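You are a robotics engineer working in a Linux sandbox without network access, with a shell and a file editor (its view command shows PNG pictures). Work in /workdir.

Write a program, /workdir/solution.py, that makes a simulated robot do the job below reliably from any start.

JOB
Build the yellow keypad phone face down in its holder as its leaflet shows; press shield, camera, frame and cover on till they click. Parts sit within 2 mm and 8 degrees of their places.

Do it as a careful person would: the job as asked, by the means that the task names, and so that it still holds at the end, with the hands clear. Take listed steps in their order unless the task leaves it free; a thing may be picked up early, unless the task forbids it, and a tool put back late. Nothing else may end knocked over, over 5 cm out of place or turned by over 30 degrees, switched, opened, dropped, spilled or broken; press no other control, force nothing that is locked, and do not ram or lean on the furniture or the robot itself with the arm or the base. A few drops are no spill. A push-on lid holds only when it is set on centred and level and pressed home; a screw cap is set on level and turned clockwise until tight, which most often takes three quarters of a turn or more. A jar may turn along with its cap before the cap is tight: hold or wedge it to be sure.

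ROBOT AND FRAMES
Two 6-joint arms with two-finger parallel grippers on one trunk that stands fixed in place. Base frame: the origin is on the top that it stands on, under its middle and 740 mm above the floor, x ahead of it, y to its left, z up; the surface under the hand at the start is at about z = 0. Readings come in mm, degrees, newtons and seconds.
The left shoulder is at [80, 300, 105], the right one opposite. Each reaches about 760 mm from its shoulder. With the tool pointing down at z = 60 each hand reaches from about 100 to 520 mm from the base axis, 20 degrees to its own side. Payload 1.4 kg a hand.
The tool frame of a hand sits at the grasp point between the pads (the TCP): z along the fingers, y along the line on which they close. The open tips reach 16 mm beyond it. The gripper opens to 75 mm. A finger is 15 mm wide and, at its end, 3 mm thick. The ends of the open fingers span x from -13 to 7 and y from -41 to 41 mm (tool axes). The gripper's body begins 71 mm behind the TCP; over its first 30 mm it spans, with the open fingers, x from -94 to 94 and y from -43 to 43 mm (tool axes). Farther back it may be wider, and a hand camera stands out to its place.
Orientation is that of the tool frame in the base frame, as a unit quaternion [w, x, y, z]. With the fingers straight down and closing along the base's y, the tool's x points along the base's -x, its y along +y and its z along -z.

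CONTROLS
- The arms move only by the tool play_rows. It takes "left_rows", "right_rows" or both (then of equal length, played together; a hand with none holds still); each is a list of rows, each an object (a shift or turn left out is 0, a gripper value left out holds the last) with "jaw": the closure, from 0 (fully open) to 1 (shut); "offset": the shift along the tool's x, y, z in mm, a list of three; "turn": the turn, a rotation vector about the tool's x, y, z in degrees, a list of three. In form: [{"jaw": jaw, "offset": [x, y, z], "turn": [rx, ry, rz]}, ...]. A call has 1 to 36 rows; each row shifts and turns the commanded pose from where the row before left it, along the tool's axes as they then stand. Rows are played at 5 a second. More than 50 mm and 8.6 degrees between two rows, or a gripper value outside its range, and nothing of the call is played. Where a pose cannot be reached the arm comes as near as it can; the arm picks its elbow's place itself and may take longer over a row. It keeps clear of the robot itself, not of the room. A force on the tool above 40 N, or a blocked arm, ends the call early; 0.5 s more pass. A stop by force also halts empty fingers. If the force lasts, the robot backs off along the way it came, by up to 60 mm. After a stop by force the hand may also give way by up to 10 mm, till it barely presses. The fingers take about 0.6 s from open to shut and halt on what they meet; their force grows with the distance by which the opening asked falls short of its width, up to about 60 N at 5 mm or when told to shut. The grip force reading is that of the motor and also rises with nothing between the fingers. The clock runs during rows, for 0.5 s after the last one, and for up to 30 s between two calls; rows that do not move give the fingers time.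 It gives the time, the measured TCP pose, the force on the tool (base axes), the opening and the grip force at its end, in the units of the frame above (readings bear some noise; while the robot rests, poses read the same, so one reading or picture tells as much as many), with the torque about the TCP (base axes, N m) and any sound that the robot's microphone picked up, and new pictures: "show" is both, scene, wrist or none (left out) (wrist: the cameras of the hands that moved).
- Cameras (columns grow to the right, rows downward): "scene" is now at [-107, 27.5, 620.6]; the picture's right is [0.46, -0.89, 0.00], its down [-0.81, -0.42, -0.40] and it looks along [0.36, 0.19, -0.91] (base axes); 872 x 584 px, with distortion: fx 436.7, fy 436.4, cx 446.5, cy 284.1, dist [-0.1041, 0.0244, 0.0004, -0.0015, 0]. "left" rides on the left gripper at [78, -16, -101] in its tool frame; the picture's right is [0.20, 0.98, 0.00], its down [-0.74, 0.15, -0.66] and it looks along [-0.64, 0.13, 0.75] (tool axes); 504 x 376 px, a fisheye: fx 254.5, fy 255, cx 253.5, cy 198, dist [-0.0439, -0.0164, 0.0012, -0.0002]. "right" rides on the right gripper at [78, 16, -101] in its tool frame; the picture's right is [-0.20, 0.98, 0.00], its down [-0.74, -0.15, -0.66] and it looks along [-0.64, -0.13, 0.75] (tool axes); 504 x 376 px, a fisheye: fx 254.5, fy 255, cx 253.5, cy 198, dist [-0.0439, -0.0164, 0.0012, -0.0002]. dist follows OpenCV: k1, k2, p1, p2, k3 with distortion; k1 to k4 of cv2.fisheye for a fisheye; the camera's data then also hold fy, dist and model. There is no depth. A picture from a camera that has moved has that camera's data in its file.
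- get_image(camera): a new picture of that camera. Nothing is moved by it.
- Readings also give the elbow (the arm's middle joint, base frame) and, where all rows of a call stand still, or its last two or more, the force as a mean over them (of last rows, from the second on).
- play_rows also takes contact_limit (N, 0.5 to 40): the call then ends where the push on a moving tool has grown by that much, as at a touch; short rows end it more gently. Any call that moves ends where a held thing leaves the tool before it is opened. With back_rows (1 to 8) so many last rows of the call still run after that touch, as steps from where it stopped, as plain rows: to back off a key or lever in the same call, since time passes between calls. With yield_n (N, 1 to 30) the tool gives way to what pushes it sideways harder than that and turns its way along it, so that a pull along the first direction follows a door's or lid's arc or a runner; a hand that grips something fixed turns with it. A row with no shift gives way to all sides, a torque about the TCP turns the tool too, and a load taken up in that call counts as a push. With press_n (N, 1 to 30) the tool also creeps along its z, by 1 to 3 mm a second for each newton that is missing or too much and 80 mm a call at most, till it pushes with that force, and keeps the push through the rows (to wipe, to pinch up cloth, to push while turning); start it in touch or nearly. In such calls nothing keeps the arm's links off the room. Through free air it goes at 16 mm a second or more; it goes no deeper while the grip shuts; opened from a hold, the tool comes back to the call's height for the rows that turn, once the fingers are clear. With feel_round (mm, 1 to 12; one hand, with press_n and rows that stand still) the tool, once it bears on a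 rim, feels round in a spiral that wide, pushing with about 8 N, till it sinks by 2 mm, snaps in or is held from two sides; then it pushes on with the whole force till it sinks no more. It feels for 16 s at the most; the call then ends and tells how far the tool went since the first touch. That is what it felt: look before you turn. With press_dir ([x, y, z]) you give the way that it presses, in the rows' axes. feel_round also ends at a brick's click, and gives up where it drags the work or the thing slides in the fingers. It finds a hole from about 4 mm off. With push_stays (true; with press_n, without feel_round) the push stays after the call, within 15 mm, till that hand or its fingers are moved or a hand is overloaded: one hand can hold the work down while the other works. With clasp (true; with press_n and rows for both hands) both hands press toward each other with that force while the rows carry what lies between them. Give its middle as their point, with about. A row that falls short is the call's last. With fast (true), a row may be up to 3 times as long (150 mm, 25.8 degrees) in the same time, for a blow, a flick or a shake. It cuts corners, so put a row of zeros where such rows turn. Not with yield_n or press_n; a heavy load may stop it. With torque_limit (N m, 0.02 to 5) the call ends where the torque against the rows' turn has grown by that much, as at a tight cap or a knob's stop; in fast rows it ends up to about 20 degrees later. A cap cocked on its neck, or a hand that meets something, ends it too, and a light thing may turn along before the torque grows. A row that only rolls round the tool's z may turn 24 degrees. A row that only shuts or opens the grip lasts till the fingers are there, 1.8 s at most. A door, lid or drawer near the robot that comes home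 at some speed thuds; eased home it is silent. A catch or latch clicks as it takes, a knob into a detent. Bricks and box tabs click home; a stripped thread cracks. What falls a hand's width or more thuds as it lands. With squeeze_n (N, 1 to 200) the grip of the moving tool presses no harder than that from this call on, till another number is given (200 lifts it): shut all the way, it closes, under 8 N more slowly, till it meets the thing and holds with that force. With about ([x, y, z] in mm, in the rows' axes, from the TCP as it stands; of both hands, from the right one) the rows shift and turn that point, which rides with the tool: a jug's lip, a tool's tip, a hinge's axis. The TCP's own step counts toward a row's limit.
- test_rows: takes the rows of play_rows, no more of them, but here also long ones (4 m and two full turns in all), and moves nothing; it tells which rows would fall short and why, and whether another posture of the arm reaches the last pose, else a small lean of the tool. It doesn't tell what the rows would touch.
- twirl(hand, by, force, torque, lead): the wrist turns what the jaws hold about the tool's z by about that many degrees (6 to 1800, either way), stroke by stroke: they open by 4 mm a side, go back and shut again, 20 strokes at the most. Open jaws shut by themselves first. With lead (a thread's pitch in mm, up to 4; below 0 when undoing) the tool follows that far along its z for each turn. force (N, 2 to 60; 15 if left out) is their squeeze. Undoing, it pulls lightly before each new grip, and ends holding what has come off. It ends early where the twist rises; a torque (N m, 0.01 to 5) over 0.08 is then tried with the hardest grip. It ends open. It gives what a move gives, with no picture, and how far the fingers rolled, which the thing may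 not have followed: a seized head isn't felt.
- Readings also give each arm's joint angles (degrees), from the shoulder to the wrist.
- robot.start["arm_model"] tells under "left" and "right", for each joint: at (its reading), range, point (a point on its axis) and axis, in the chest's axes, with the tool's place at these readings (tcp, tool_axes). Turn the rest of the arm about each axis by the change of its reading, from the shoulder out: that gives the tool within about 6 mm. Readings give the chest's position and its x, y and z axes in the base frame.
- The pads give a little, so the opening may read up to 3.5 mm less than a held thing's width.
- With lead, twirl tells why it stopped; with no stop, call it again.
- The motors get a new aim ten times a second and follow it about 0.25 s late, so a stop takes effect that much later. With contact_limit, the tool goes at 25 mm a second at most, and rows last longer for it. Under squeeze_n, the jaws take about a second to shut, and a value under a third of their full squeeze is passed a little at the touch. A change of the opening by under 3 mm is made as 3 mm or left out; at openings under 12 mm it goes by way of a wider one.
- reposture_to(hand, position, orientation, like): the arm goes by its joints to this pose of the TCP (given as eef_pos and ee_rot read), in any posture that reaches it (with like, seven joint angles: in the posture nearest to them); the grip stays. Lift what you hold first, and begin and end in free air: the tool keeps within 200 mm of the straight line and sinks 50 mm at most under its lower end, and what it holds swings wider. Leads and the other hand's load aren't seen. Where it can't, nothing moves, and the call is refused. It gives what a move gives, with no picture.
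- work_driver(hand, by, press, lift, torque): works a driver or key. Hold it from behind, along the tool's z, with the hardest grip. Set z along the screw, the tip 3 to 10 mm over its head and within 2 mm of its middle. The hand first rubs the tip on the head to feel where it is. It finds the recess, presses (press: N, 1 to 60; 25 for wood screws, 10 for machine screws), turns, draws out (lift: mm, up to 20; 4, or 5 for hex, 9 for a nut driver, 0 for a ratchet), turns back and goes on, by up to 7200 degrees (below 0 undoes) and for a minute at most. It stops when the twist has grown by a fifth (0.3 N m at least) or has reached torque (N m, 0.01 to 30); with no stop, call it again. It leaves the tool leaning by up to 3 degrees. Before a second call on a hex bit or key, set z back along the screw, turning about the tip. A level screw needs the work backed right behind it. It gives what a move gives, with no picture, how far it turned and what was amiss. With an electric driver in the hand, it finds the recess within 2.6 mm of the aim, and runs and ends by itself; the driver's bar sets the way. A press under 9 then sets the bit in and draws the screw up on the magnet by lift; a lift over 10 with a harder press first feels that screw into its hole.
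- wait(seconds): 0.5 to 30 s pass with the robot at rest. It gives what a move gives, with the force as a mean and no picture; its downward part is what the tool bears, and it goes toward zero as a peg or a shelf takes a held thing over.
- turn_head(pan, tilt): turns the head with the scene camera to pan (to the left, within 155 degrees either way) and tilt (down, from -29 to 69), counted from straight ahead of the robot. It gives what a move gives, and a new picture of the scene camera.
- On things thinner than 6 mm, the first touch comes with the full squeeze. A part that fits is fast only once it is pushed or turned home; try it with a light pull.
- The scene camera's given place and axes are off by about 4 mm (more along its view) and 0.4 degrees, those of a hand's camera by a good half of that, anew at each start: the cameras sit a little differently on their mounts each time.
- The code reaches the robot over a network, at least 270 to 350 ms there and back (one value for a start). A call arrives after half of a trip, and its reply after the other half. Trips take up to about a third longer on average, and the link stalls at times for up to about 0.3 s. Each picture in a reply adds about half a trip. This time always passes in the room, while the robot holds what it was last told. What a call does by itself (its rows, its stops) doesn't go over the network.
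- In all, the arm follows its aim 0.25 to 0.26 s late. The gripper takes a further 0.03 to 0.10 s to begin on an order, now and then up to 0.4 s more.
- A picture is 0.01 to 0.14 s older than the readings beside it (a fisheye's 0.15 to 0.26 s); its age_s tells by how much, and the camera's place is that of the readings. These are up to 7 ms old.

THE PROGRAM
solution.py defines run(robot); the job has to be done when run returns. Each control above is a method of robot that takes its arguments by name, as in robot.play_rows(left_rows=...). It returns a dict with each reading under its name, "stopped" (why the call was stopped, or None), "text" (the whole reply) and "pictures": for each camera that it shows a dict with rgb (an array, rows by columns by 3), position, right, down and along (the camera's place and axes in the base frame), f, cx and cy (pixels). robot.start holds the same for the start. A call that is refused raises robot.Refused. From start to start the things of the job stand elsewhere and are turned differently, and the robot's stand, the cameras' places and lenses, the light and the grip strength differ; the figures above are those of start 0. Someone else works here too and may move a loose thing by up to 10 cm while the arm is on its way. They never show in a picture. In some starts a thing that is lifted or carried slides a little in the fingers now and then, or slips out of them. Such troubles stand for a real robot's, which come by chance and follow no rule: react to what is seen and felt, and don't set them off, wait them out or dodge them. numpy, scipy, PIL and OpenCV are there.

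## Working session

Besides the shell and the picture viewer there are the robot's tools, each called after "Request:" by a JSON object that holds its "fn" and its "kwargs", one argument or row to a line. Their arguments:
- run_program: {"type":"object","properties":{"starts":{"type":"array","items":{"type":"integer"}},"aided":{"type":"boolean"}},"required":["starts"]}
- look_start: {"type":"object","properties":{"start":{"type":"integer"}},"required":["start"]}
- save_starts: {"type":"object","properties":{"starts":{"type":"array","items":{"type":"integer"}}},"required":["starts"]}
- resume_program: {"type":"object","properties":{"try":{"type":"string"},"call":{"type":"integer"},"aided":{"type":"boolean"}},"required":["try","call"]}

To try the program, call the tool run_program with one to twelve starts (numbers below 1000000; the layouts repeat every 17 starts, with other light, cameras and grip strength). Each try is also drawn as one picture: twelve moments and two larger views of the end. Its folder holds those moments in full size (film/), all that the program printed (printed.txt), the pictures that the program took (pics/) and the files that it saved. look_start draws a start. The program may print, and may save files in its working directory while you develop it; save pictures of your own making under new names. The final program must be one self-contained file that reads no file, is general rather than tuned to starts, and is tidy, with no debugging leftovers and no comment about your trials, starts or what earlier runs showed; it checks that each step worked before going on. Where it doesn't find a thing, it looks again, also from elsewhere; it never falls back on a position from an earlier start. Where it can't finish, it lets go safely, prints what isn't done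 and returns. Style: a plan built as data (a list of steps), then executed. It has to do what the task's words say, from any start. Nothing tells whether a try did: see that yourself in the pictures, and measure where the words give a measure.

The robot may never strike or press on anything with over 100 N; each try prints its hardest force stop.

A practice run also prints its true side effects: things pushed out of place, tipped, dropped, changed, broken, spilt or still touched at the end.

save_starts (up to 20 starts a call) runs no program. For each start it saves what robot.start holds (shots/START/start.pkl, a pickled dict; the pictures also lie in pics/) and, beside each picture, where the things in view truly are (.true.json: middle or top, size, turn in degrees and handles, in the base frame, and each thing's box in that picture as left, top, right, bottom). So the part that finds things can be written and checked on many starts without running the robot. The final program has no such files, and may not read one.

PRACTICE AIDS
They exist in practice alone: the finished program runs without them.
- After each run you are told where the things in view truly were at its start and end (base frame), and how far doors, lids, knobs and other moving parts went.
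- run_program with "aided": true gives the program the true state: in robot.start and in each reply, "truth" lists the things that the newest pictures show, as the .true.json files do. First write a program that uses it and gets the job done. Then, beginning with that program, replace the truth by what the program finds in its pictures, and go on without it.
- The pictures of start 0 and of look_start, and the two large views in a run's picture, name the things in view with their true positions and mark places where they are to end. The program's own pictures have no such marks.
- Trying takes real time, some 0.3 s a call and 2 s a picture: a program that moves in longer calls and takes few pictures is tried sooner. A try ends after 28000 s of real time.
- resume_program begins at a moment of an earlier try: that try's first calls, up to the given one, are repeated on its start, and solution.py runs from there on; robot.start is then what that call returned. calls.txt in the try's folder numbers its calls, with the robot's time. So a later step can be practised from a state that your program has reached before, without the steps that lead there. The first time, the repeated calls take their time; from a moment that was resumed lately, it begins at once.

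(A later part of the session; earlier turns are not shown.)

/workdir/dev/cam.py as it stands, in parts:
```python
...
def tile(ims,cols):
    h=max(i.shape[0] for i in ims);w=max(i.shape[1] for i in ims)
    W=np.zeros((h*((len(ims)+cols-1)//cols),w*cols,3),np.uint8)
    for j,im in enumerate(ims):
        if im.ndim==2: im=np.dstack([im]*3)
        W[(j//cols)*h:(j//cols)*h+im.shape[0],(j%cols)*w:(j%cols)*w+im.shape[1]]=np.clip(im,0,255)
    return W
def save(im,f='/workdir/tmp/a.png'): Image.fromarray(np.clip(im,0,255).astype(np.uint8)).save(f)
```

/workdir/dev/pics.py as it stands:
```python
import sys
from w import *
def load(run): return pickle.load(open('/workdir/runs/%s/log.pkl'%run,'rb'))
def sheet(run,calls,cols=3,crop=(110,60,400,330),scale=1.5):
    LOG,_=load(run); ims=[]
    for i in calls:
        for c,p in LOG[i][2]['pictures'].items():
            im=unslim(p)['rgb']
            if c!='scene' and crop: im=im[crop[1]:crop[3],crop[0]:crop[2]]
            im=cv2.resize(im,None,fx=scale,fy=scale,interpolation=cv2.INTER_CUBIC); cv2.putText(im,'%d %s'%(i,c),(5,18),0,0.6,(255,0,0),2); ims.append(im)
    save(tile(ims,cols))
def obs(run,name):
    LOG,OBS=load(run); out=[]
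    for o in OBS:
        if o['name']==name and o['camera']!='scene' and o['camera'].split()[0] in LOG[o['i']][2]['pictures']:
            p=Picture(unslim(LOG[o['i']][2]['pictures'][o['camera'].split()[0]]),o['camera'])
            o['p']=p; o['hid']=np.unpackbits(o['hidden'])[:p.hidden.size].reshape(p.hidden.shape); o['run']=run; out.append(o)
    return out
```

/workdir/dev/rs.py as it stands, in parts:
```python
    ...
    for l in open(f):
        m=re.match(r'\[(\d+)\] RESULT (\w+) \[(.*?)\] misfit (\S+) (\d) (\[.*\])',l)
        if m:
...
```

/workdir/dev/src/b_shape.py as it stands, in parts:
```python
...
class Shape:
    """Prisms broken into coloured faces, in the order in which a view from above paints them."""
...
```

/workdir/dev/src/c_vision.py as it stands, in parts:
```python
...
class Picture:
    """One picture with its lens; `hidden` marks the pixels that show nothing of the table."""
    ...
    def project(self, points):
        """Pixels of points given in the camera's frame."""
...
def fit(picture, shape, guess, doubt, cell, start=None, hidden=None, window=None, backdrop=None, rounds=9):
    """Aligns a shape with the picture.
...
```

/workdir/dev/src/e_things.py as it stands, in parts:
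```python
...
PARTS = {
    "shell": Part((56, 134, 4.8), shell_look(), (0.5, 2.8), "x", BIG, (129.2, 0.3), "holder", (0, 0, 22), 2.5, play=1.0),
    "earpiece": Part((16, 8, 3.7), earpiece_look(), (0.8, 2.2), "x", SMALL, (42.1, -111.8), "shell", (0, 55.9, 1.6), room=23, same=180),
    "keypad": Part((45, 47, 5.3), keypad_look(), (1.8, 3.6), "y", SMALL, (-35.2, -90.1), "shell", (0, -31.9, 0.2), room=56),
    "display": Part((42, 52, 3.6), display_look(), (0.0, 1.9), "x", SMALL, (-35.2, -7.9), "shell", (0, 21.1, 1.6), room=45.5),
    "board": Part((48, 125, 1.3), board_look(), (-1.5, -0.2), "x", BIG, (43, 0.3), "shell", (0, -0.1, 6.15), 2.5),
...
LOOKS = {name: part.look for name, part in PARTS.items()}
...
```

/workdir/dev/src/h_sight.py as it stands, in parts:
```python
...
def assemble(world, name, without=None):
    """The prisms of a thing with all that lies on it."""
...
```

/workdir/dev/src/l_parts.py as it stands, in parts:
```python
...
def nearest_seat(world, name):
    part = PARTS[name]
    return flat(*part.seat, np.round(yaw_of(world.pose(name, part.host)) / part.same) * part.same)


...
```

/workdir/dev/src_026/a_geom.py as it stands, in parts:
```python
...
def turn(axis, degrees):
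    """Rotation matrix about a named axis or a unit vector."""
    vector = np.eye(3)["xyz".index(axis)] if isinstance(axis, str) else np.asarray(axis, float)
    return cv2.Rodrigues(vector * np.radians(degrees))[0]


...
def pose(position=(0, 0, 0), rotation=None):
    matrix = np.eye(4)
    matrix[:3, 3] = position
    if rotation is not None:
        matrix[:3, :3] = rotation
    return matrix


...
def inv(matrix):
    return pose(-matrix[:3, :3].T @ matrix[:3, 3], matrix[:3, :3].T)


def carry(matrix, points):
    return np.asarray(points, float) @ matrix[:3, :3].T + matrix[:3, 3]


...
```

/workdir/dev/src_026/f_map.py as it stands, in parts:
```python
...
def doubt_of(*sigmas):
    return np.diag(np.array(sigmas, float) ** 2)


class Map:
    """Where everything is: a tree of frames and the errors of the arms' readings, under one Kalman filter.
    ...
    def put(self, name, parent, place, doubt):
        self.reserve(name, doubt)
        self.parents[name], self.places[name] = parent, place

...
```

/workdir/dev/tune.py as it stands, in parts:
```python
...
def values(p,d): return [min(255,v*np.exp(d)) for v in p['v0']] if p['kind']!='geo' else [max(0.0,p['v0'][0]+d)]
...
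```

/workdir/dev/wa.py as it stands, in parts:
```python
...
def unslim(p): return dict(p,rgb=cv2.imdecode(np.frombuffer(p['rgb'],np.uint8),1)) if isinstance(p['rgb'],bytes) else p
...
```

```bash
cd /workdir/dev; sed -n 140,320p src/c_vision.py; cat cf.py; awk -F'[][]' '$2>=136 && $2<=140' ../runs/035_start13/lines.txt | cut -c1-200
```

```text
    kernel = cv2.getStructuringElement(cv2.MORPH_ELLIPSE, (2 * cells + 1, 2 * cells + 1))
    return cv2.dilate(mask.astype(np.uint8), kernel).astype(bool)


def lit(colours, inside, image):
    """Colours in the light that the picture shows round each cell."""
    shown, painted = (cv2.blur(layer * inside[..., None], (31, 31)) for layer in (image, colours))
    gain = (shown + 0.05 * shown.mean((0, 1)) + 1e-3) / (painted + 0.05 * painted.mean((0, 1)) + 1e-3)
    mean = gain.mean(-1, keepdims=True)
    return colours * np.clip(gain, mean / 1.15, mean * 1.15)


def dress(front, back, image, valid, cell, soft):
    """The painted thing in the picture's light before what is behind it, and what is behind it alone."""
    through = 1 - front.cover
    outside = ~grow(front.cover + (back.cover if back else 0) > 0.01, 3) * valid
    mean = (image * outside[..., None]).sum((0, 1)) / (outside.sum() + 1e-3)
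    bare = spread(image - mean, outside, 4.0) + mean
    heights = front.heights + (back.heights * through if back else 0)
    shade = np.exp(-CREASE * np.clip(blur(heights, HALO / cell) - heights, 0, 1.5))[..., None]
    if back:
        clear = (back.cover > 0.99) * ~grow(front.cover > 0.01, 1) * valid
        bare = lit(back.colours * shade, clear, image) + bare * (1 - back.cover[..., None])
    colours = lit(front.colours * shade, (front.cover > 0.99) * valid, image)
    model = blur(np.minimum(colours + bare * through[..., None], 255), soft)
    shares = np.dstack([front.cover - front.sides.sum(-1), front.sides]) / (front.cover[..., None] + 1e-3)
    brightness = colours.mean(-1, keepdims=True)
    basis = (blur(brightness * shares, soft) * valid[..., None]).reshape(-1, 3)
    ridge = RIDGE * float(brightness.max() + 1) ** 2 * np.eye(3)
    gains = np.linalg.solve(basis.T @ basis + ridge, basis.T @ (image - model).mean(-1).ravel())
    colours *= 1 + (shares @ gains.astype(np.float32))[..., None]
    return blur(np.minimum(colours + bare * through[..., None], 255), soft), blur(np.minimum(bare, 255), soft)


def tone_of(shown, meant):
    """1 where a colour in a picture may be the one that is meant, in some light; else 0."""
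    tint = np.log((shown + 10) / (meant + 10))
    return np.exp(-(tint.std(-1) / 0.22) ** 4 - ((tint.mean(-1) + 0.35) / 1.3) ** 4)


def likeness(front, image, valid, soft):
    """How well an image shows a painting's inner pattern, its outline and its colour; each 1 at best."""
    whole = (front.cover > 0.99).astype(np.float32)
    inside, painted = whole * valid * (blur(front.cover, soft) >= 0.8), spread(front.colours, whole, soft)
    seen, drawn = ((spread(colours, inside, 0.6) - spread(colours, inside, 3.0)) * inside[..., None]
                   for colours in (image @ OPPONENT.T, painted @ OPPONENT.T))
    shown, meant = ((colours * inside[..., None]).sum((0, 1)) / (inside.sum() + 1e-3) for colours in (image, painted))
    light = shown.sum() / (meant.sum() + 1e-3)
    shared, power = (seen * drawn).sum(), (drawn * drawn).sum()
    pattern = shared / np.sqrt((seen * seen).sum() * power + 1e-3) * np.clip(2 * shared / (power * light + 1e-3), 0, 1)
    outline, facing = outline_grain(front.cover)
    support, weight = (grain(image, valid) * outline).sum(-1), np.linalg.norm(outline, axis=-1) * ~grow(valid < 0.5, 1)
    sides = [support[facing == way].sum() / weight[facing == way].sum() for way in range(4)
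             if weight[facing == way].sum() > 0.04 * weight.sum()]
    return pattern, (support.sum() / (weight.sum() + 1e-6) + min(sides, default=0)) / 2, tone_of(shown, meant)


def preference(picture, shapes, place):
    """By how much the first of two shapes with the same outline explains a picture better than the second."""
    cell = 0.7 * np.linalg.norm(place[:3, 3]) / picture.focal[0]
    sheet, soft = Sheet(shapes[0].low - 12, shapes[0].high + 12, shapes[0].level, cell), SOFT / 0.7
    image, valid = sheet.sample(picture, place)
    fronts = [sheet.paint(shape, inv(place)[:3, 3]) for shape in shapes]
    inside = valid * (blur(np.minimum(fronts[0].cover, fronts[1].cover), soft) > 0.9)
    one, other, seen = ((colours - spread(colours, inside, 3.5)) @ OPPONENT.T * inside[..., None]
                        for colours in [dress(front, None, image, valid, cell, soft)[0] for front in fronts] + [image])
    return float(((other - seen) ** 2).sum() - ((one - seen) ** 2).sum()), float(((one - other) ** 2).sum())


@dataclass
class Fit:
    place: np.ndarray        # the thing's pose in the camera's frame
    information: np.ndarray  # what the picture told about that pose
    match: float = 0.0       # 1 where picture and model agree fully
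    seen: float = 0.0        # the share of the thing's edges that is in view
    pattern: float = 0.0
    outline: float = 0.0
    tone: float = 0.0
    surprise: float = 0.0    # how far it lies from the guess, in standard deviations
    taken: bool = False      # whether the map has accepted it

    @property
    def likeness(self):
        """How surely it is this thing and no other."""
        return (self.pattern + self.outline) / 2 * min(1.0, self.seen / 0.6)


def fit(picture, shape, guess, doubt, cell, start=None, hidden=None, window=None, backdrop=None, rounds=9):
    """Aligns a shape with the picture.

    `guess` is its pose in the camera's frame and `doubt` the covariance of that guess in its own frame.
    `backdrop` is the shape and pose of what it lies on.
    """
    low, high = (shape.low, shape.high) if window is None else window
    margin = 10 * cell + 0.8 * max(shape.high[2] - shape.level, min(shape.level - shape.low[2], 8))
    sheet = Sheet(np.subtract(low, margin), np.add(high, margin), shape.level, cell)
    blocks = sheet.points(4).reshape(-1, 3)
    thing, firm = guess if start is None else start, np.linalg.inv(doubt)
    soft = max(0.5, SOFT * np.linalg.norm(carry(thing, blocks.mean(0))) / picture.focal[0] / cell)
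    for index in range(rounds):
        eye = inv(thing)[:3, 3]
        if index % 3 == 0:
            front = sheet.paint(shape, eye)
        back = backdrop and sheet.paint(backdrop[0], eye, inv(thing) @ backdrop[1])
        image, valid = sheet.sample(picture, thing, hidden)
        if back:
            ceiling = shape.high[2] + 2 + np.abs((inv(backdrop[1]) @ thing)[2, :2]) @ shape.high[:2]
            valid *= ~grow(back.heights > ceiling, 1)
        model, bare = dress(front, back, image, valid, cell, soft)
        seen, drawn, use = contrast(image, valid), contrast(model, valid), grow(front.cover > 0.01, 3) * ~grow(valid < 0.5, 1)
        weight = use * (0.03 + np.clip(agreement(seen, drawn), 0, 1) ** 2)
        gy, gx = np.gradient(drawn, axis=(0, 1))
        error = drawn - seen
        sums = np.stack([(a * b).sum(-1) * weight for a, b in
                         ((gx, gx), (gx, gy), (gy, gy), (gx, error), (gy, error))], -1).astype(np.float32)
        sums = sums.reshape(sheet.size[1] // 4, 4, sheet.size[0] // 4, 4, 5).sum((1, 3)).reshape(-1, 5)
        keep = sums[:, 0] + sums[:, 2] > 1e-4
        sums, spots = sums[keep], blocks[keep]
        motion = np.zeros((len(spots), 3, 6))
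        motion[:, :, :3] = np.eye(3)
        motion[:, :, 3:] = np.cross(np.eye(3)[None], spots[:, None]).transpose(0, 2, 1) * np.pi / 180
        slant = (spots - eye)[:, :2] / (spots - eye)[:, 2:]
        flow = (motion[:, :2] - slant[..., None] * motion[:, 2:]) / cell
        information = np.einsum("nia,nij,njb->ab", flow, sums[:, [[0, 1], [1, 2]]], flow, optimize=True) * TRUST
        pull = np.einsum("nia,ni->a", flow, sums[:, 3:]) * TRUST
        step = np.linalg.solve(information + firm, 1.3 * pull - firm @ step_of(inv(guess) @ thing))
        thing = thing @ nudge(step)
        if index >= 3 and np.abs(flow @ step).max(initial=0) < 0.06:
            break
    if backdrop:
        bare = contrast(bare, valid)
        seen, drawn = seen - bare, drawn - bare
    power = (drawn * drawn).sum(-1) * use
    match = (agreement(seen, drawn) * power).sum() / (power.sum() + 1e-3)
    edges = np.abs(np.gradient(front.colours, axis=(0, 1))).sum((0, 3)).clip(0, 60)
    share = (valid * edges).sum() / (edges.sum() + 1e-3)
    return Fit(thing, information, float(match), float(share), *likeness(front, image, valid, soft))


def search(picture, shape, guess, reach, yaws, cell, hidden=None, count=1, lean=np.eye(4)):
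    """Slides and turns a shape, leaning as given, in the plane of a guess; the best (score, pose) pairs, best first."""
    radius = np.hypot(*np.maximum(-shape.low, shape.high)[:2]) + 6 * cell
    field = Sheet(np.full(2, -reach - radius), np.full(2, reach + radius), shape.level, cell)
    image, valid = field.sample(picture, guess, hidden)
    if not valid.any():
        return []
    seen, edges = contrast(image, valid), grain(image, valid)
    energy = (seen * seen).sum(-1) + 0.35
    eye = inv(guess)[:3, 3]
    soft = max(0.4, SOFT * np.linalg.norm(eye) / picture.focal[0] / cell)
    found, tone, core = [], None, (int(0.35 * (shape.high - shape.low)[:2].min() / cell) * 2 + 1,) * 2
    for yaw in yaws:
        posture = flat(0, 0, 0, yaw) @ lean
        extent = np.minimum(np.abs(carry(posture, shape.points)).max(0) + 5 * cell, radius)
        patch = Sheet(-extent, extent, shape.level, cell)
        front = patch.paint(shape, eye, posture)
        inside, outline = (front.cover > 0.99).astype(np.float32), outline_grain(front.cover)[0]
        drawn = contrast(spread(front.colours, inside, soft), inside)
        power = (drawn * drawn).sum(-1) + 1e-6
        level = np.maximum(cv2.matchTemplate(energy, power / power.sum(), cv2.TM_CCORR), 0.35)
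        scores = 0.55 * cv2.matchTemplate(seen, drawn / max(power.sum(), 30), cv2.TM_CCORR) / np.sqrt(level)
        scores += 0.45 * cv2.matchTemplate(edges, outline / (np.linalg.norm(outline, axis=-1).sum() + 1e-6), cv2.TM_CCORR)
        rows, columns = np.indices(scores.shape)
        if tone is None:
            meant = cv2.blur(spread(front.colours, inside, soft), core)[patch.size[1] // 2, patch.size[0] // 2]
            tone = 0.4 + 0.6 * tone_of(cv2.blur(image, core), meant)
        scores *= tone[rows + patch.size[1] // 2, columns + patch.size[0] // 2]
        x, y = columns * cell + field.origin[0] - patch.origin[0], rows * cell + field.origin[1] - patch.origin[1]
        scores[np.maximum(np.abs(x), np.abs(y)) > reach] = -1
        for _ in range(count):
            best = np.unravel_index(scores.argmax(), scores.shape)
            found.append((float(scores[best]), guess @ pose((x[best], y[best], 0)) @ posture))
            scores[np.hypot(x - x[best], y - y[best]) < radius / 2] = -1
    distinct = []
    for score, thing in sorted(found, key=lambda pair: -pair[0]):
        if all(np.linalg.norm(thing[:3, 3] - other[:3, 3]) > radius / 2 for _, other in distinct):
            distinct.append((score, thing))
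    return distinct[:count]
# replay of the confirms in the logs
from rp import *
from pics import load
import multiprocessing as mp, re, sys
def views_of(run,LOG,OBS,B,calls):
    out=[]
    for i in calls:
        O=[o for o in OBS if o['i']==i and o['name'] in FIXTURES]
        if not O or O[-1]['camera'].split()[0] not in LOG[i][2]['pictures']: continue
        o=O[-1]; h=B.hands[o['camera'].startswith('right')]
        if LOG[i][0]!='get_image': h.note(unslim_reply(LOG[i][2]))
        else: h.reply=unslim_reply(LOG[i][2])
        p=h.picture(); p.hidden|=grow(p.fingers,2); p.place=o['snap'][1][o['name']]@inv(o['root']); out.append(p)
    W=Map()
    for n in o['snap'][1]:
        if n in LOOKS: W.put(n,o['snap'][0][n],o['snap'][1][n],np.zeros((6,6)))
    return W,out
def setup(run):
    LOG,OBS=load(run); B=Bench(Fake(unslim_reply(LOG[0][2])))
    for h in B.hands: observe_fingers(B.world,h)
    return LOG,OBS,B
def cases(run):
    for l in open(f'/workdir/runs/{run}/lines.txt'):
        m=re.match(r'\[(\d+)\]  confirm ([a-z ]+) ([-\d.e]+) \[([^\]]*)\] ([\d.]+) (\d) (.*)',l)
        if m: yield int(m[1]),m[2],float(m[3]),np.array(m[4].split(),float),float(m[5]),int(m[6]),eval(m[7])
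NOTE=[]
def job(a):
    run,only=a; LOG,OBS,B=setup(run); out=[]
    import w; w.say=lambda *a:NOTE.append(' '.join(('%.2f'%x if isinstance(x,float) else str(x)) for x in a))
    for i,posture,lk,st,tilt,n,tr in cases(run):
        name=posture.split()[0]
        if tr[0] is None or tr[0][2]<-100 or only and not eval(only): continue
        calls=[j for j in range(i,i-8,-1) if LOG[j][2]['pictures']][:n][::-1]
        W,V=views_of(run,LOG,OBS,B,calls); t0=time.time(); NOTE.clear()
        L=weigh_up(W,V,name,Lead(lk,posture,nudge(st))); L=right_way(V,name,L); c=carry(L.place,(0,0,PARTS[L.posture].size[2]/2)); d=np.linalg.norm(c-tr[0])
        out.append(f'{run} {i} {"TRUE " if d<5 else "false"} was {posture} {lk:.2f} t{tilt:.0f} now {L.posture} {L.promise:.2f} t{tilt_of(L.place):.0f} y{yaw_of(L.place):.0f} d{d:.1f} | truth y{tr[2]:.0f} t{tr[3]} |{NOTE[-1][-62:] if NOTE else ""} {time.time()-t0:.0f}s')
    return out
if __name__=='__main__':
    runs=sorted(r.split('/')[-1] for p in sys.argv[1].split(',') for r in glob.glob('/workdir/runs/'+p+'*'))
    with mp.Pool(2) as P:
        for o in P.imap(job,[(r,sys.argv[2] if len(sys.argv)>2 else None) for r in runs]): print('\n'.join(o),flush=True)
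[137] TRIAL motor offset -1.39 1.65 grip (0, 90, 0)
[138]    see holder m 0.87 l 0.2714004 v 0.30 s 1.33 [ 0.17  0.17 -0.21  0.18  0.03  0.12]
[138]    see shell m 0.87 l 0.19515353 v 0.14 s 0.77 [-0.18 -0.01 -0.15  0.04  0.   -0.17]
[138]    see board m 0.82 l 0.61406094 v 0.87 s 1.21 [-0.29 -0.24  0.34 -0.05 -0.1  -0.23]
[138]    see motor m 0.95 l 0.8764516 v 1.00 s 1.20 [-1.01  0.36  0.45 -1.49 -0.44 -1.95]
[139]    see holder m 0.81 l 0.5817617 v 0.46 s 1.41 [ 0.2  -0.57  0.25 -0.04  0.02 -0.1 ]
[139]    see shell m 0.74 l 0.356333 v 0.28 s 1.85 [ 0.49 -0.35  0.77 -0.    0.01  0.15]
[139]    see board m 0.87 l 0.63206613 v 0.92 s 2.49 [ 0.09  0.4   0.01  0.19 -0.1   0.09]
[139]    see motor m 0.89 l 0.7827714 v 1.00 s 0.54 [ 0.14  0.08  0.    0.39 -2.29  0.34]
[140]    see holder m 0.84 l 0.5919781 v 0.49 s 1.21 [ 0.    0.12  0.39  0.05 -0.07 -0.13]
[140]    see shell m 0.79 l 0.2866223 v 0.23 s 1.12 [-0.19  0.23  0.21  0.04  0.03 -0.06]
[140]    see board m 0.80 l 0.58468384 v 0.88 s 1.14 [-0.22  0.01 -0.06 -0.   -0.03  0.03]
[140]    see motor m 0.90 l 0.7165313 v 1.00 s 0.44 [ 0.   -0.09 -0.04 -0.24  0.82  0.03]
[140] RESULT motor [-0.84  0.32  0.41 -1.43 -1.91 -1.65] misfit 1.03 3 [[378.0, 188.0, 32.0], [29.0, 36.0], -90.0, 18]
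```

```bash
cd /workdir/dev; python - <<'EOF'
from pics import *
ims=[]
for run,calls,point in (('035_start13',range(138,141),(378,188,32)),('035_start3',range(125,128),(379,-114,32)),('029_start28',range(264,267),(379,-15,31))):
    LOG,OBS=load(run)
    for o in OBS:
        if o['i'] in calls and o['name']=='motor':
            cam=o['camera'].split()[0]; p=LOG[o['i']][2]['pictures'][cam]; P=Picture(unslim(p),cam); u=P.project(carry(o['fit'][0],(0,0,3)))
            im=cv2.resize(cv2.getRectSubPix(unslim(p)['rgb'],(50,50),tuple(map(float,u))),None,fx=6,fy=6,interpolation=cv2.INTER_CUBIC); cv2.putText(im,'%s %d'%(run[-7:],o['i']),(5,18),0,0.6,(255,255,0),2); ims.append(im)
save(tile(ims,3))
EOF
```

```text
(no output)
```

View /workdir/tmp/a.png

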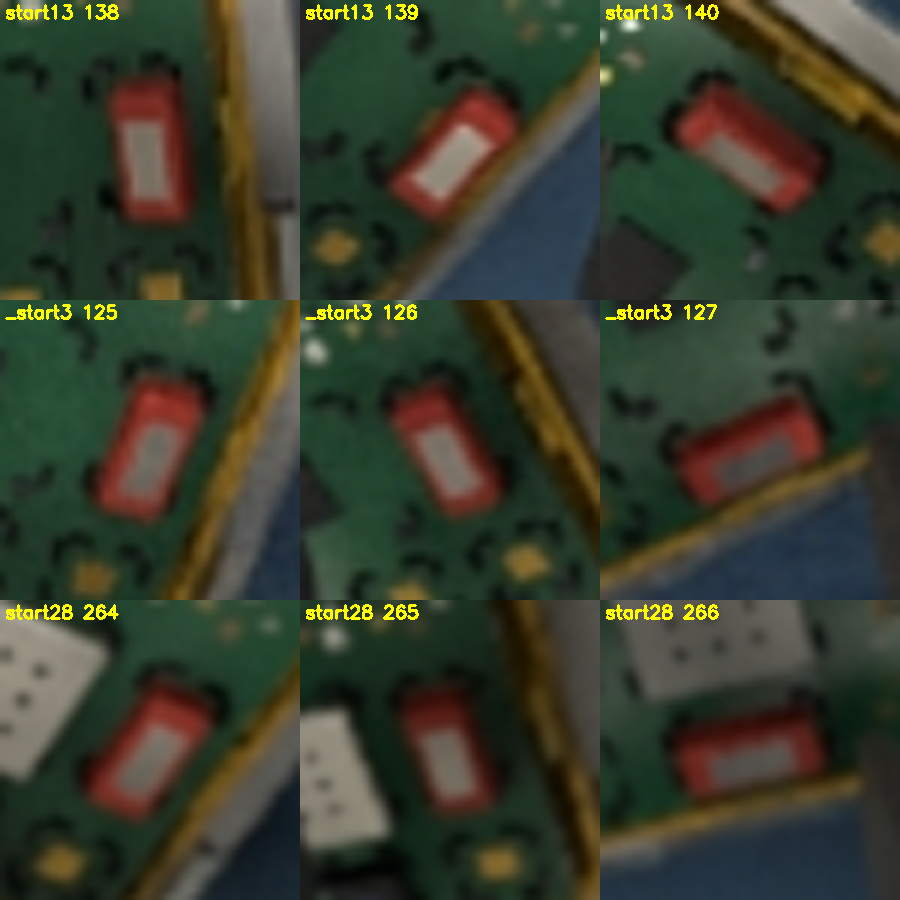

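```bash
cd /workdir/dev; cat rp.py | head -30; cat pics.py | head -30; cat > hy.py <<'EOF'
from rp import *
from pics import load
import multiprocessing as mp, re, sys
def job(run):
    out=[]
    try: LOG,OBS=load(run)
    except Exception: return out
    for l in open(f'/workdir/runs/{run}/lines.txt'):
        m=re.match(r'\[(\d+)\] RESULT (\w+) \[(.*?)\] misfit (\S+) (\d) (\[.*\])',l)
        if not m or m[2] not in sys.argv[2].split(','): continue
        i,name,tr=int(m[1]),m[2],eval(m[6]); part=PARTS[name]
        O={o['i']:o for o in OBS if o['name']==name and i-6<=o['i']<=i and o['fit'][3]>0.5}; O=list(O.values())[-3:]
        if len(O)<2: continue
        res={}
        for o in O:
            cam=o['camera'].split()[0]; P=Picture(unslim(LOG[o['i']][2]['pictures'][cam]),o['camera'])
            hidden=np.unpackbits(o['hidden'])[:P.hidden.size].reshape(P.hidden.shape)
            W=Map()
            for n in o['snap'][1]:
                if n in LOOKS: W.put(n,o['snap'][0][n],o['snap'][1][n],np.zeros((6,6)))
            seat=o['guess']@inv(W.places[name])@nearest_seat(W,name); back=(Shape(assemble(W,'holder',name)),o['root']); shape=Shape(LOOKS[name])
            cell=0.7*np.linalg.norm(seat[:3,3])/P.focal[0]
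            H={'level':np.eye(4)}
            for ax,k in (('x',1),('y',0)):
                t=np.degrees(np.arcsin(1.8/(part.size[k]-1)))
                for s in (1,-1):
                    T=pose((0,0,part.size[k]/2*np.sin(np.radians(t))),turn(ax,s*t)); up=T[2,:2]/np.linalg.norm(T[2,:2]); T[:2,3]=up*1.3; H[ax+'+-'[s<0]]=T
            for h,T in H.items():
                f=fit(P,shape,seat@T,doubt_of(0.6,0.6,0.1,0.3,0.3,3),cell,None,hidden,None,back,6)
                res.setdefault(h,[]).append((f.match,f.pattern,f.outline))
        r={h:np.mean(v,0) for h,v in res.items()}; b=max((h for h in r if h!='level'),key=lambda h:r[h][0])
        out.append(f"{run} {i} {name} true t{tr[3]} mf {m[4]} level {r['level'].round(2)} best {b} diff {(r[b]-r['level']).round(3)}")
    return out
if __name__=='__main__':
    runs=sorted(r.split('/')[-1] for p in sys.argv[1].split(',') for r in glob.glob('/workdir/runs/'+p+'*'))
    with mp.Pool(2) as P:
        for o in P.imap(job,runs):
            if o: print('\n'.join(o),flush=True)
EOF
time python hy.py 035,029,034 motor 2>&1 | tail -70
```

```text
# replay of the run-008 survey pictures into a map
import os; os.environ['OMP_NUM_THREADS']=os.environ['OPENBLAS_NUM_THREADS']='1'
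from w import *
cv2.setNumThreads(1)
def say(*a): pass
import w; w.say=say
def build(s):
    L,st,T=pickle.load(open(f'/workdir/runs/008_start{s}/log.pkl','rb')); B=Bench(Fake(unslim_reply(st))); W=B.world
    for h in B.hands: observe_fingers(W,h)
    sc=[Picture(unslim(l['o']['pictures']['scene']),'scene') for l in L if l['tag']=='scene']; p=sc[0]
    W.put('scene',None,p.read,doubt_of(4,4,5,.4,.4,.4))
    for name in('holder','housing rack','small rack'): W.put(name,None,flat(340,0,0,-90),doubt_of(10,10,.2,.05,.05,4))
    for n,part in PARTS.items():
        if n not in('display','shield','lamp'): W.put(n,part.rack,flat(*part.slot,RACK_TOP),doubt_of(.4,.4,.1,.2,.2,.7))
    for name in('holder','housing rack','small rack'):
        r=search(p,Shape(assemble(W,name)),W.pose(name,'scene'),420,np.arange(-24,25,4) if name!='holder' else [-4,0,4],3.0,count=2)
        t=W.pose('scene')@r[0][1]; W.put(name,None,flat(*t[:2,3],0,yaw_of(t)),doubt_of(10,10,.2,.05,.05,3)); observe(W,p,name,p.hidden,least=0.35)
    out=[]
    for l in L:
        if 'pictures' not in l['o'] or not l['o']['pictures']: continue
        if l['tag']=='scene':
            p=Picture(unslim(l['o']['pictures']['scene']),'scene'); W.put('scene',None,p.read,doubt_of(4,4,5,.4,.4,.4)); hid=p.hidden; p.fingers=0*hid
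        else:
            h=B.hands[l['side']=='right']; h.note(unslim_reply(l['o'])); p=h.picture(); hid=grow(p.fingers,2).astype(np.uint8)
        if l['tag'] not in('scene','survey','display module','shield can','torch lamp'): continue
        for r in('holder','housing rack','small rack'): observe(W,p,r,hid)
        tr={t['name']:t for t in l['o'].get('truth') or []}
        import copy
        out.append(dict(tag=l['tag'],pic=l['o']['pictures'][l['side']],camera=p.camera,fingers=np.packbits(p.fingers),hidden=np.packbits(p.hidden),cam=W.pose(p.camera),snap=(dict(W.parents),dict(W.places)),truth=tr,hand=None if l['tag']=='scene' else h.place))
    pickle.dump(out,open(f'db/survey{s}.pkl','wb'))
import sys
from w import *
def load(run): return pickle.load(open('/workdir/runs/%s/log.pkl'%run,'rb'))
def sheet(run,calls,cols=3,crop=(110,60,400,330),scale=1.5):
    LOG,_=load(run); ims=[]
    for i in calls:
        for c,p in LOG[i][2]['pictures'].items():
            im=unslim(p)['rgb']
            if c!='scene' and crop: im=im[crop[1]:crop[3],crop[0]:crop[2]]
            im=cv2.resize(im,None,fx=scale,fy=scale,interpolation=cv2.INTER_CUBIC); cv2.putText(im,'%d %s'%(i,c),(5,18),0,0.6,(255,0,0),2); ims.append(im)
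    save(tile(ims,cols))
def obs(run,name):
    LOG,OBS=load(run); out=[]
    for o in OBS:
        if o['name']==name and o['camera']!='scene' and o['camera'].split()[0] in LOG[o['i']][2]['pictures']:
            p=Picture(unslim(LOG[o['i']][2]['pictures'][o['camera'].split()[0]]),o['camera'])
            o['p']=p; o['hid']=np.unpackbits(o['hidden'])[:p.hidden.size].reshape(p.hidden.shape); o['run']=run; out.append(o)
    return out
029_start20 247 motor true t0 mf 0.42 level [0.95 0.86 0.85] best x+ diff [-0.01 -0.01 -0.01]
029_start20 339 motor true t0 mf 0.31 level [0.93 0.79 0.81] best x+ diff [-0.01 -0.04 -0.01]
029_start22 270 motor true t0 mf 0.35 level [0.95 0.88 0.82] best x+ diff [-0.01 -0.03 -0.  ]
029_start22 371 motor true t0 mf 0.33 level [0.94 0.83 0.84] best x+ diff [-0.01 -0.04 -0.02]
029_start23 256 motor true t5 mf 1.86 level [0.94 0.83 0.84] best x- diff [-0.01 -0.02 -0.  ]
029_start23 283 motor true t0 mf 0.38 level [0.95 0.86 0.86] best x+ diff [-0.   -0.01 -0.01]
029_start23 413 motor true t0 mf 0.34 level [0.94 0.81 0.82] best x+ diff [-0.01 -0.02 -0.01]
multiprocessing.pool.RemoteTraceback: 
"""
Traceback (most recent call last):
  File "/workdir/dev/hy.py", line 21, in job
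    seat=o['guess']@inv(W.places[name])@nearest_seat(W,name); back=(Shape(assemble(W,'holder',name)),o['root']); shape=Shape(LOOKS[name])
                                        ~~~~~~~~~~~~^^^^^^^^
  File "/workdir/dev/src/l_parts.py", line 6, in nearest_seat
    return flat(*part.seat, np.round(yaw_of(world.pose(name, part.host)) / part.same) * part.same)
                                            ~~~~~~~~~~^^^^^^^^^^^^^^^^^
  File "/workdir/dev/src/f_map.py", line 57, in pose
    return self.between(outer, name)[0]
           ~~~~~~~~~~~~^^^^^^^^^^^^^
  File "/workdir/dev/src/f_map.py", line 52, in between
    (origin, outer_slope), (place, slope) = self.locate(outer), self.locate(name)
                                                                ~~~~~~~~~~~^^^^^^
  File "/workdir/dev/src/f_map.py", line 46, in locate
    outer, slope = self.locate(self.parents[name])
                   ~~~~~~~~~~~^^^^^^^^^^^^^^^^^^^^
  File "/workdir/dev/src/f_map.py", line 46, in locate
    outer, slope = self.locate(self.parents[name])
                               ~~~~~~~~~~~~^^^^^^
KeyError: 'right'
"""

The above exception was the direct cause of the following exception:

Traceback (most recent call last):
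  File "/workdir/dev/hy.py", line 37, in <module>
    for o in P.imap(job,runs):
             ~~~~~~^^^^^^^^^^
KeyError: 'right'
real	0m2.979s
user	0m4.755s
sys	0m0.598s
```

```bash
cd /workdir/dev; sed -i "s/and i-6<=o\['i'\]<=i and/and i-6<=o['i']<=i and o['snap'][0][name]==part.host and o['hidden'] is not None and/" hy.py; time python hy.py 035,029,034 motor 2>&1 | tail -70 | cut -c1-130
```

```text
029_start20 247 motor true t0 mf 0.42 level [0.95 0.86 0.85] best x+ diff [-0.01 -0.01 -0.01]
029_start20 339 motor true t0 mf 0.31 level [0.93 0.79 0.81] best x+ diff [-0.01 -0.04 -0.01]
029_start22 270 motor true t0 mf 0.35 level [0.95 0.88 0.82] best x+ diff [-0.01 -0.03 -0.  ]
029_start22 371 motor true t0 mf 0.33 level [0.94 0.83 0.84] best x+ diff [-0.01 -0.04 -0.02]
029_start23 256 motor true t5 mf 1.86 level [0.94 0.83 0.84] best x- diff [-0.01 -0.02 -0.  ]
029_start23 283 motor true t0 mf 0.38 level [0.95 0.86 0.86] best x+ diff [-0.   -0.01 -0.01]
029_start23 413 motor true t0 mf 0.34 level [0.94 0.81 0.82] best x+ diff [-0.01 -0.02 -0.01]
029_start24 248 motor true t0 mf 1.43 level [0.93 0.73 0.9 ] best x+ diff [-0.01 -0.03 -0.01]
029_start24 360 motor true t0 mf 0.91 level [0.93 0.75 0.89] best x+ diff [-0.   -0.02 -0.03]
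029_start26 286 motor true t0 mf 0.49 level [0.94 0.84 0.83] best x+ diff [-0.01 -0.04  0.01]
029_start26 384 motor true t0 mf 0.33 level [0.93 0.79 0.82] best x+ diff [-0.01 -0.03 -0.  ]
029_start27 260 motor true t4 mf 0.85 level [0.93 0.79 0.87] best x- diff [ 0.   -0.01  0.01]
029_start27 427 motor true t0 mf -0.37 level [0.94 0.85 0.82] best x+ diff [-0.02 -0.06 -0.01]
029_start28 266 motor true t0 mf 1.68 level [0.93 0.84 0.82] best x+ diff [ 0.   -0.01 -0.  ]
029_start28 309 motor true t0 mf 1.66 level [0.93 0.83 0.83] best x+ diff [ 0.   -0.02 -0.01]
029_start28 325 motor true t0 mf 0.50 level [0.93 0.83 0.77] best x+ diff [-0.01 -0.04  0.  ]
029_start28 451 motor true t0 mf 0.44 level [0.93 0.85 0.8 ] best x+ diff [-0.01 -0.03 -0.02]
029_start29 288 motor true t0 mf 0.55 level [0.94 0.83 0.87] best x- diff [-0.01 -0.02 -0.02]
034_start30 259 motor true t0 mf -0.04 level [0.95 0.83 0.87] best x+ diff [-0.01 -0.02 -0.06]
034_start30 340 motor true t0 mf -0.04 level [0.94 0.8  0.83] best x+ diff [-0.01 -0.04 -0.04]
034_start33 315 motor true t0 mf -0.12 level [0.95 0.88 0.84] best x+ diff [-0.   -0.01 -0.  ]
034_start35 271 motor true t0 mf -0.07 level [0.94 0.85 0.84] best x+ diff [-0.01 -0.03 -0.01]
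034_start35 409 motor true t0 mf -0.34 level [0.93 0.84 0.84] best x+ diff [-0.01 -0.03 -0.02]
034_start36 252 motor true t4 mf 0.47 level [0.96 0.87 0.88] best x- diff [-0.   -0.   -0.01]
034_start36 387 motor true t0 mf -0.79 level [0.95 0.86 0.85] best x+ diff [-0.01 -0.04 -0.03]
034_start41 273 motor true t0 mf 0.32 level [0.92 0.78 0.87] best x- diff [-0.01 -0.04 -0.02]
034_start41 395 motor true t0 mf -0.13 level [0.94 0.82 0.83] best x+ diff [-0.01 -0.04 -0.01]
034_start42 263 motor true t4 mf 0.47 level [0.94 0.83 0.85] best x- diff [-0.   -0.01  0.01]
034_start42 350 motor true t0 mf -0.09 level [0.95 0.85 0.83] best x+ diff [-0.01 -0.04 -0.01]
034_start46 268 motor true t0 mf -0.22 level [0.95 0.87 0.83] best x+ diff [-0.01 -0.02 -0.01]
034_start46 340 motor true t0 mf -0.44 level [0.94 0.86 0.85] best x+ diff [-0.01 -0.04 -0.02]
035_start1 159 motor true t4 mf 0.73 level [0.94 0.85 0.82] best x- diff [-0.01 -0.01 -0.01]
035_start13 140 motor true t18 mf 1.03 level [0.93 0.8  0.84] best y+ diff [ 0.03  0.05 -0.01]
035_start13 150 motor true t18 mf 1.19 level [0.91 0.77 0.84] best y+ diff [ 0.03  0.07 -0.  ]
035_start13 162 motor true t18 mf 0.41 level [0.91 0.75 0.83] best y+ diff [0.03 0.07 0.01]
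035_start3 127 motor true t7 mf 0.13 level [0.92 0.79 0.83] best x+ diff [-0.01 -0.02 -0.  ]
035_start4 176 motor true t5 mf 1.69 level [0.93 0.82 0.83] best x- diff [0.   0.01 0.01]
035_start4 187 motor true t0 mf 0.42 level [0.95 0.86 0.83] best x+ diff [-0.01 -0.03  0.01]
035_start7 116 motor true t8 mf 4.59 level [0.8  0.56 0.62] best x- diff [0.14 0.25 0.2 ]
035_start7 130 motor true t8 mf 4.32 level [0.82 0.61 0.57] best x- diff [0.12 0.19 0.21]
035_start7 144 motor true t8 mf 4.34 level [0.82 0.6  0.64] best x- diff [0.12 0.2  0.17]
035_start9 146 motor true t3 mf 2.34 level [0.94 0.85 0.79] best x- diff [-0.   -0.01  0.02]
035_start9 161 motor true t8 mf 2.68 level [0.92 0.8  0.79] best x- diff [0.02 0.03 0.02]
035_start9 174 motor true t8 mf 2.58 level [0.89 0.73 0.77] best x- diff [0.03 0.03 0.02]
real	0m12.521s
user	0m22.655s
sys	0m1.167s
```

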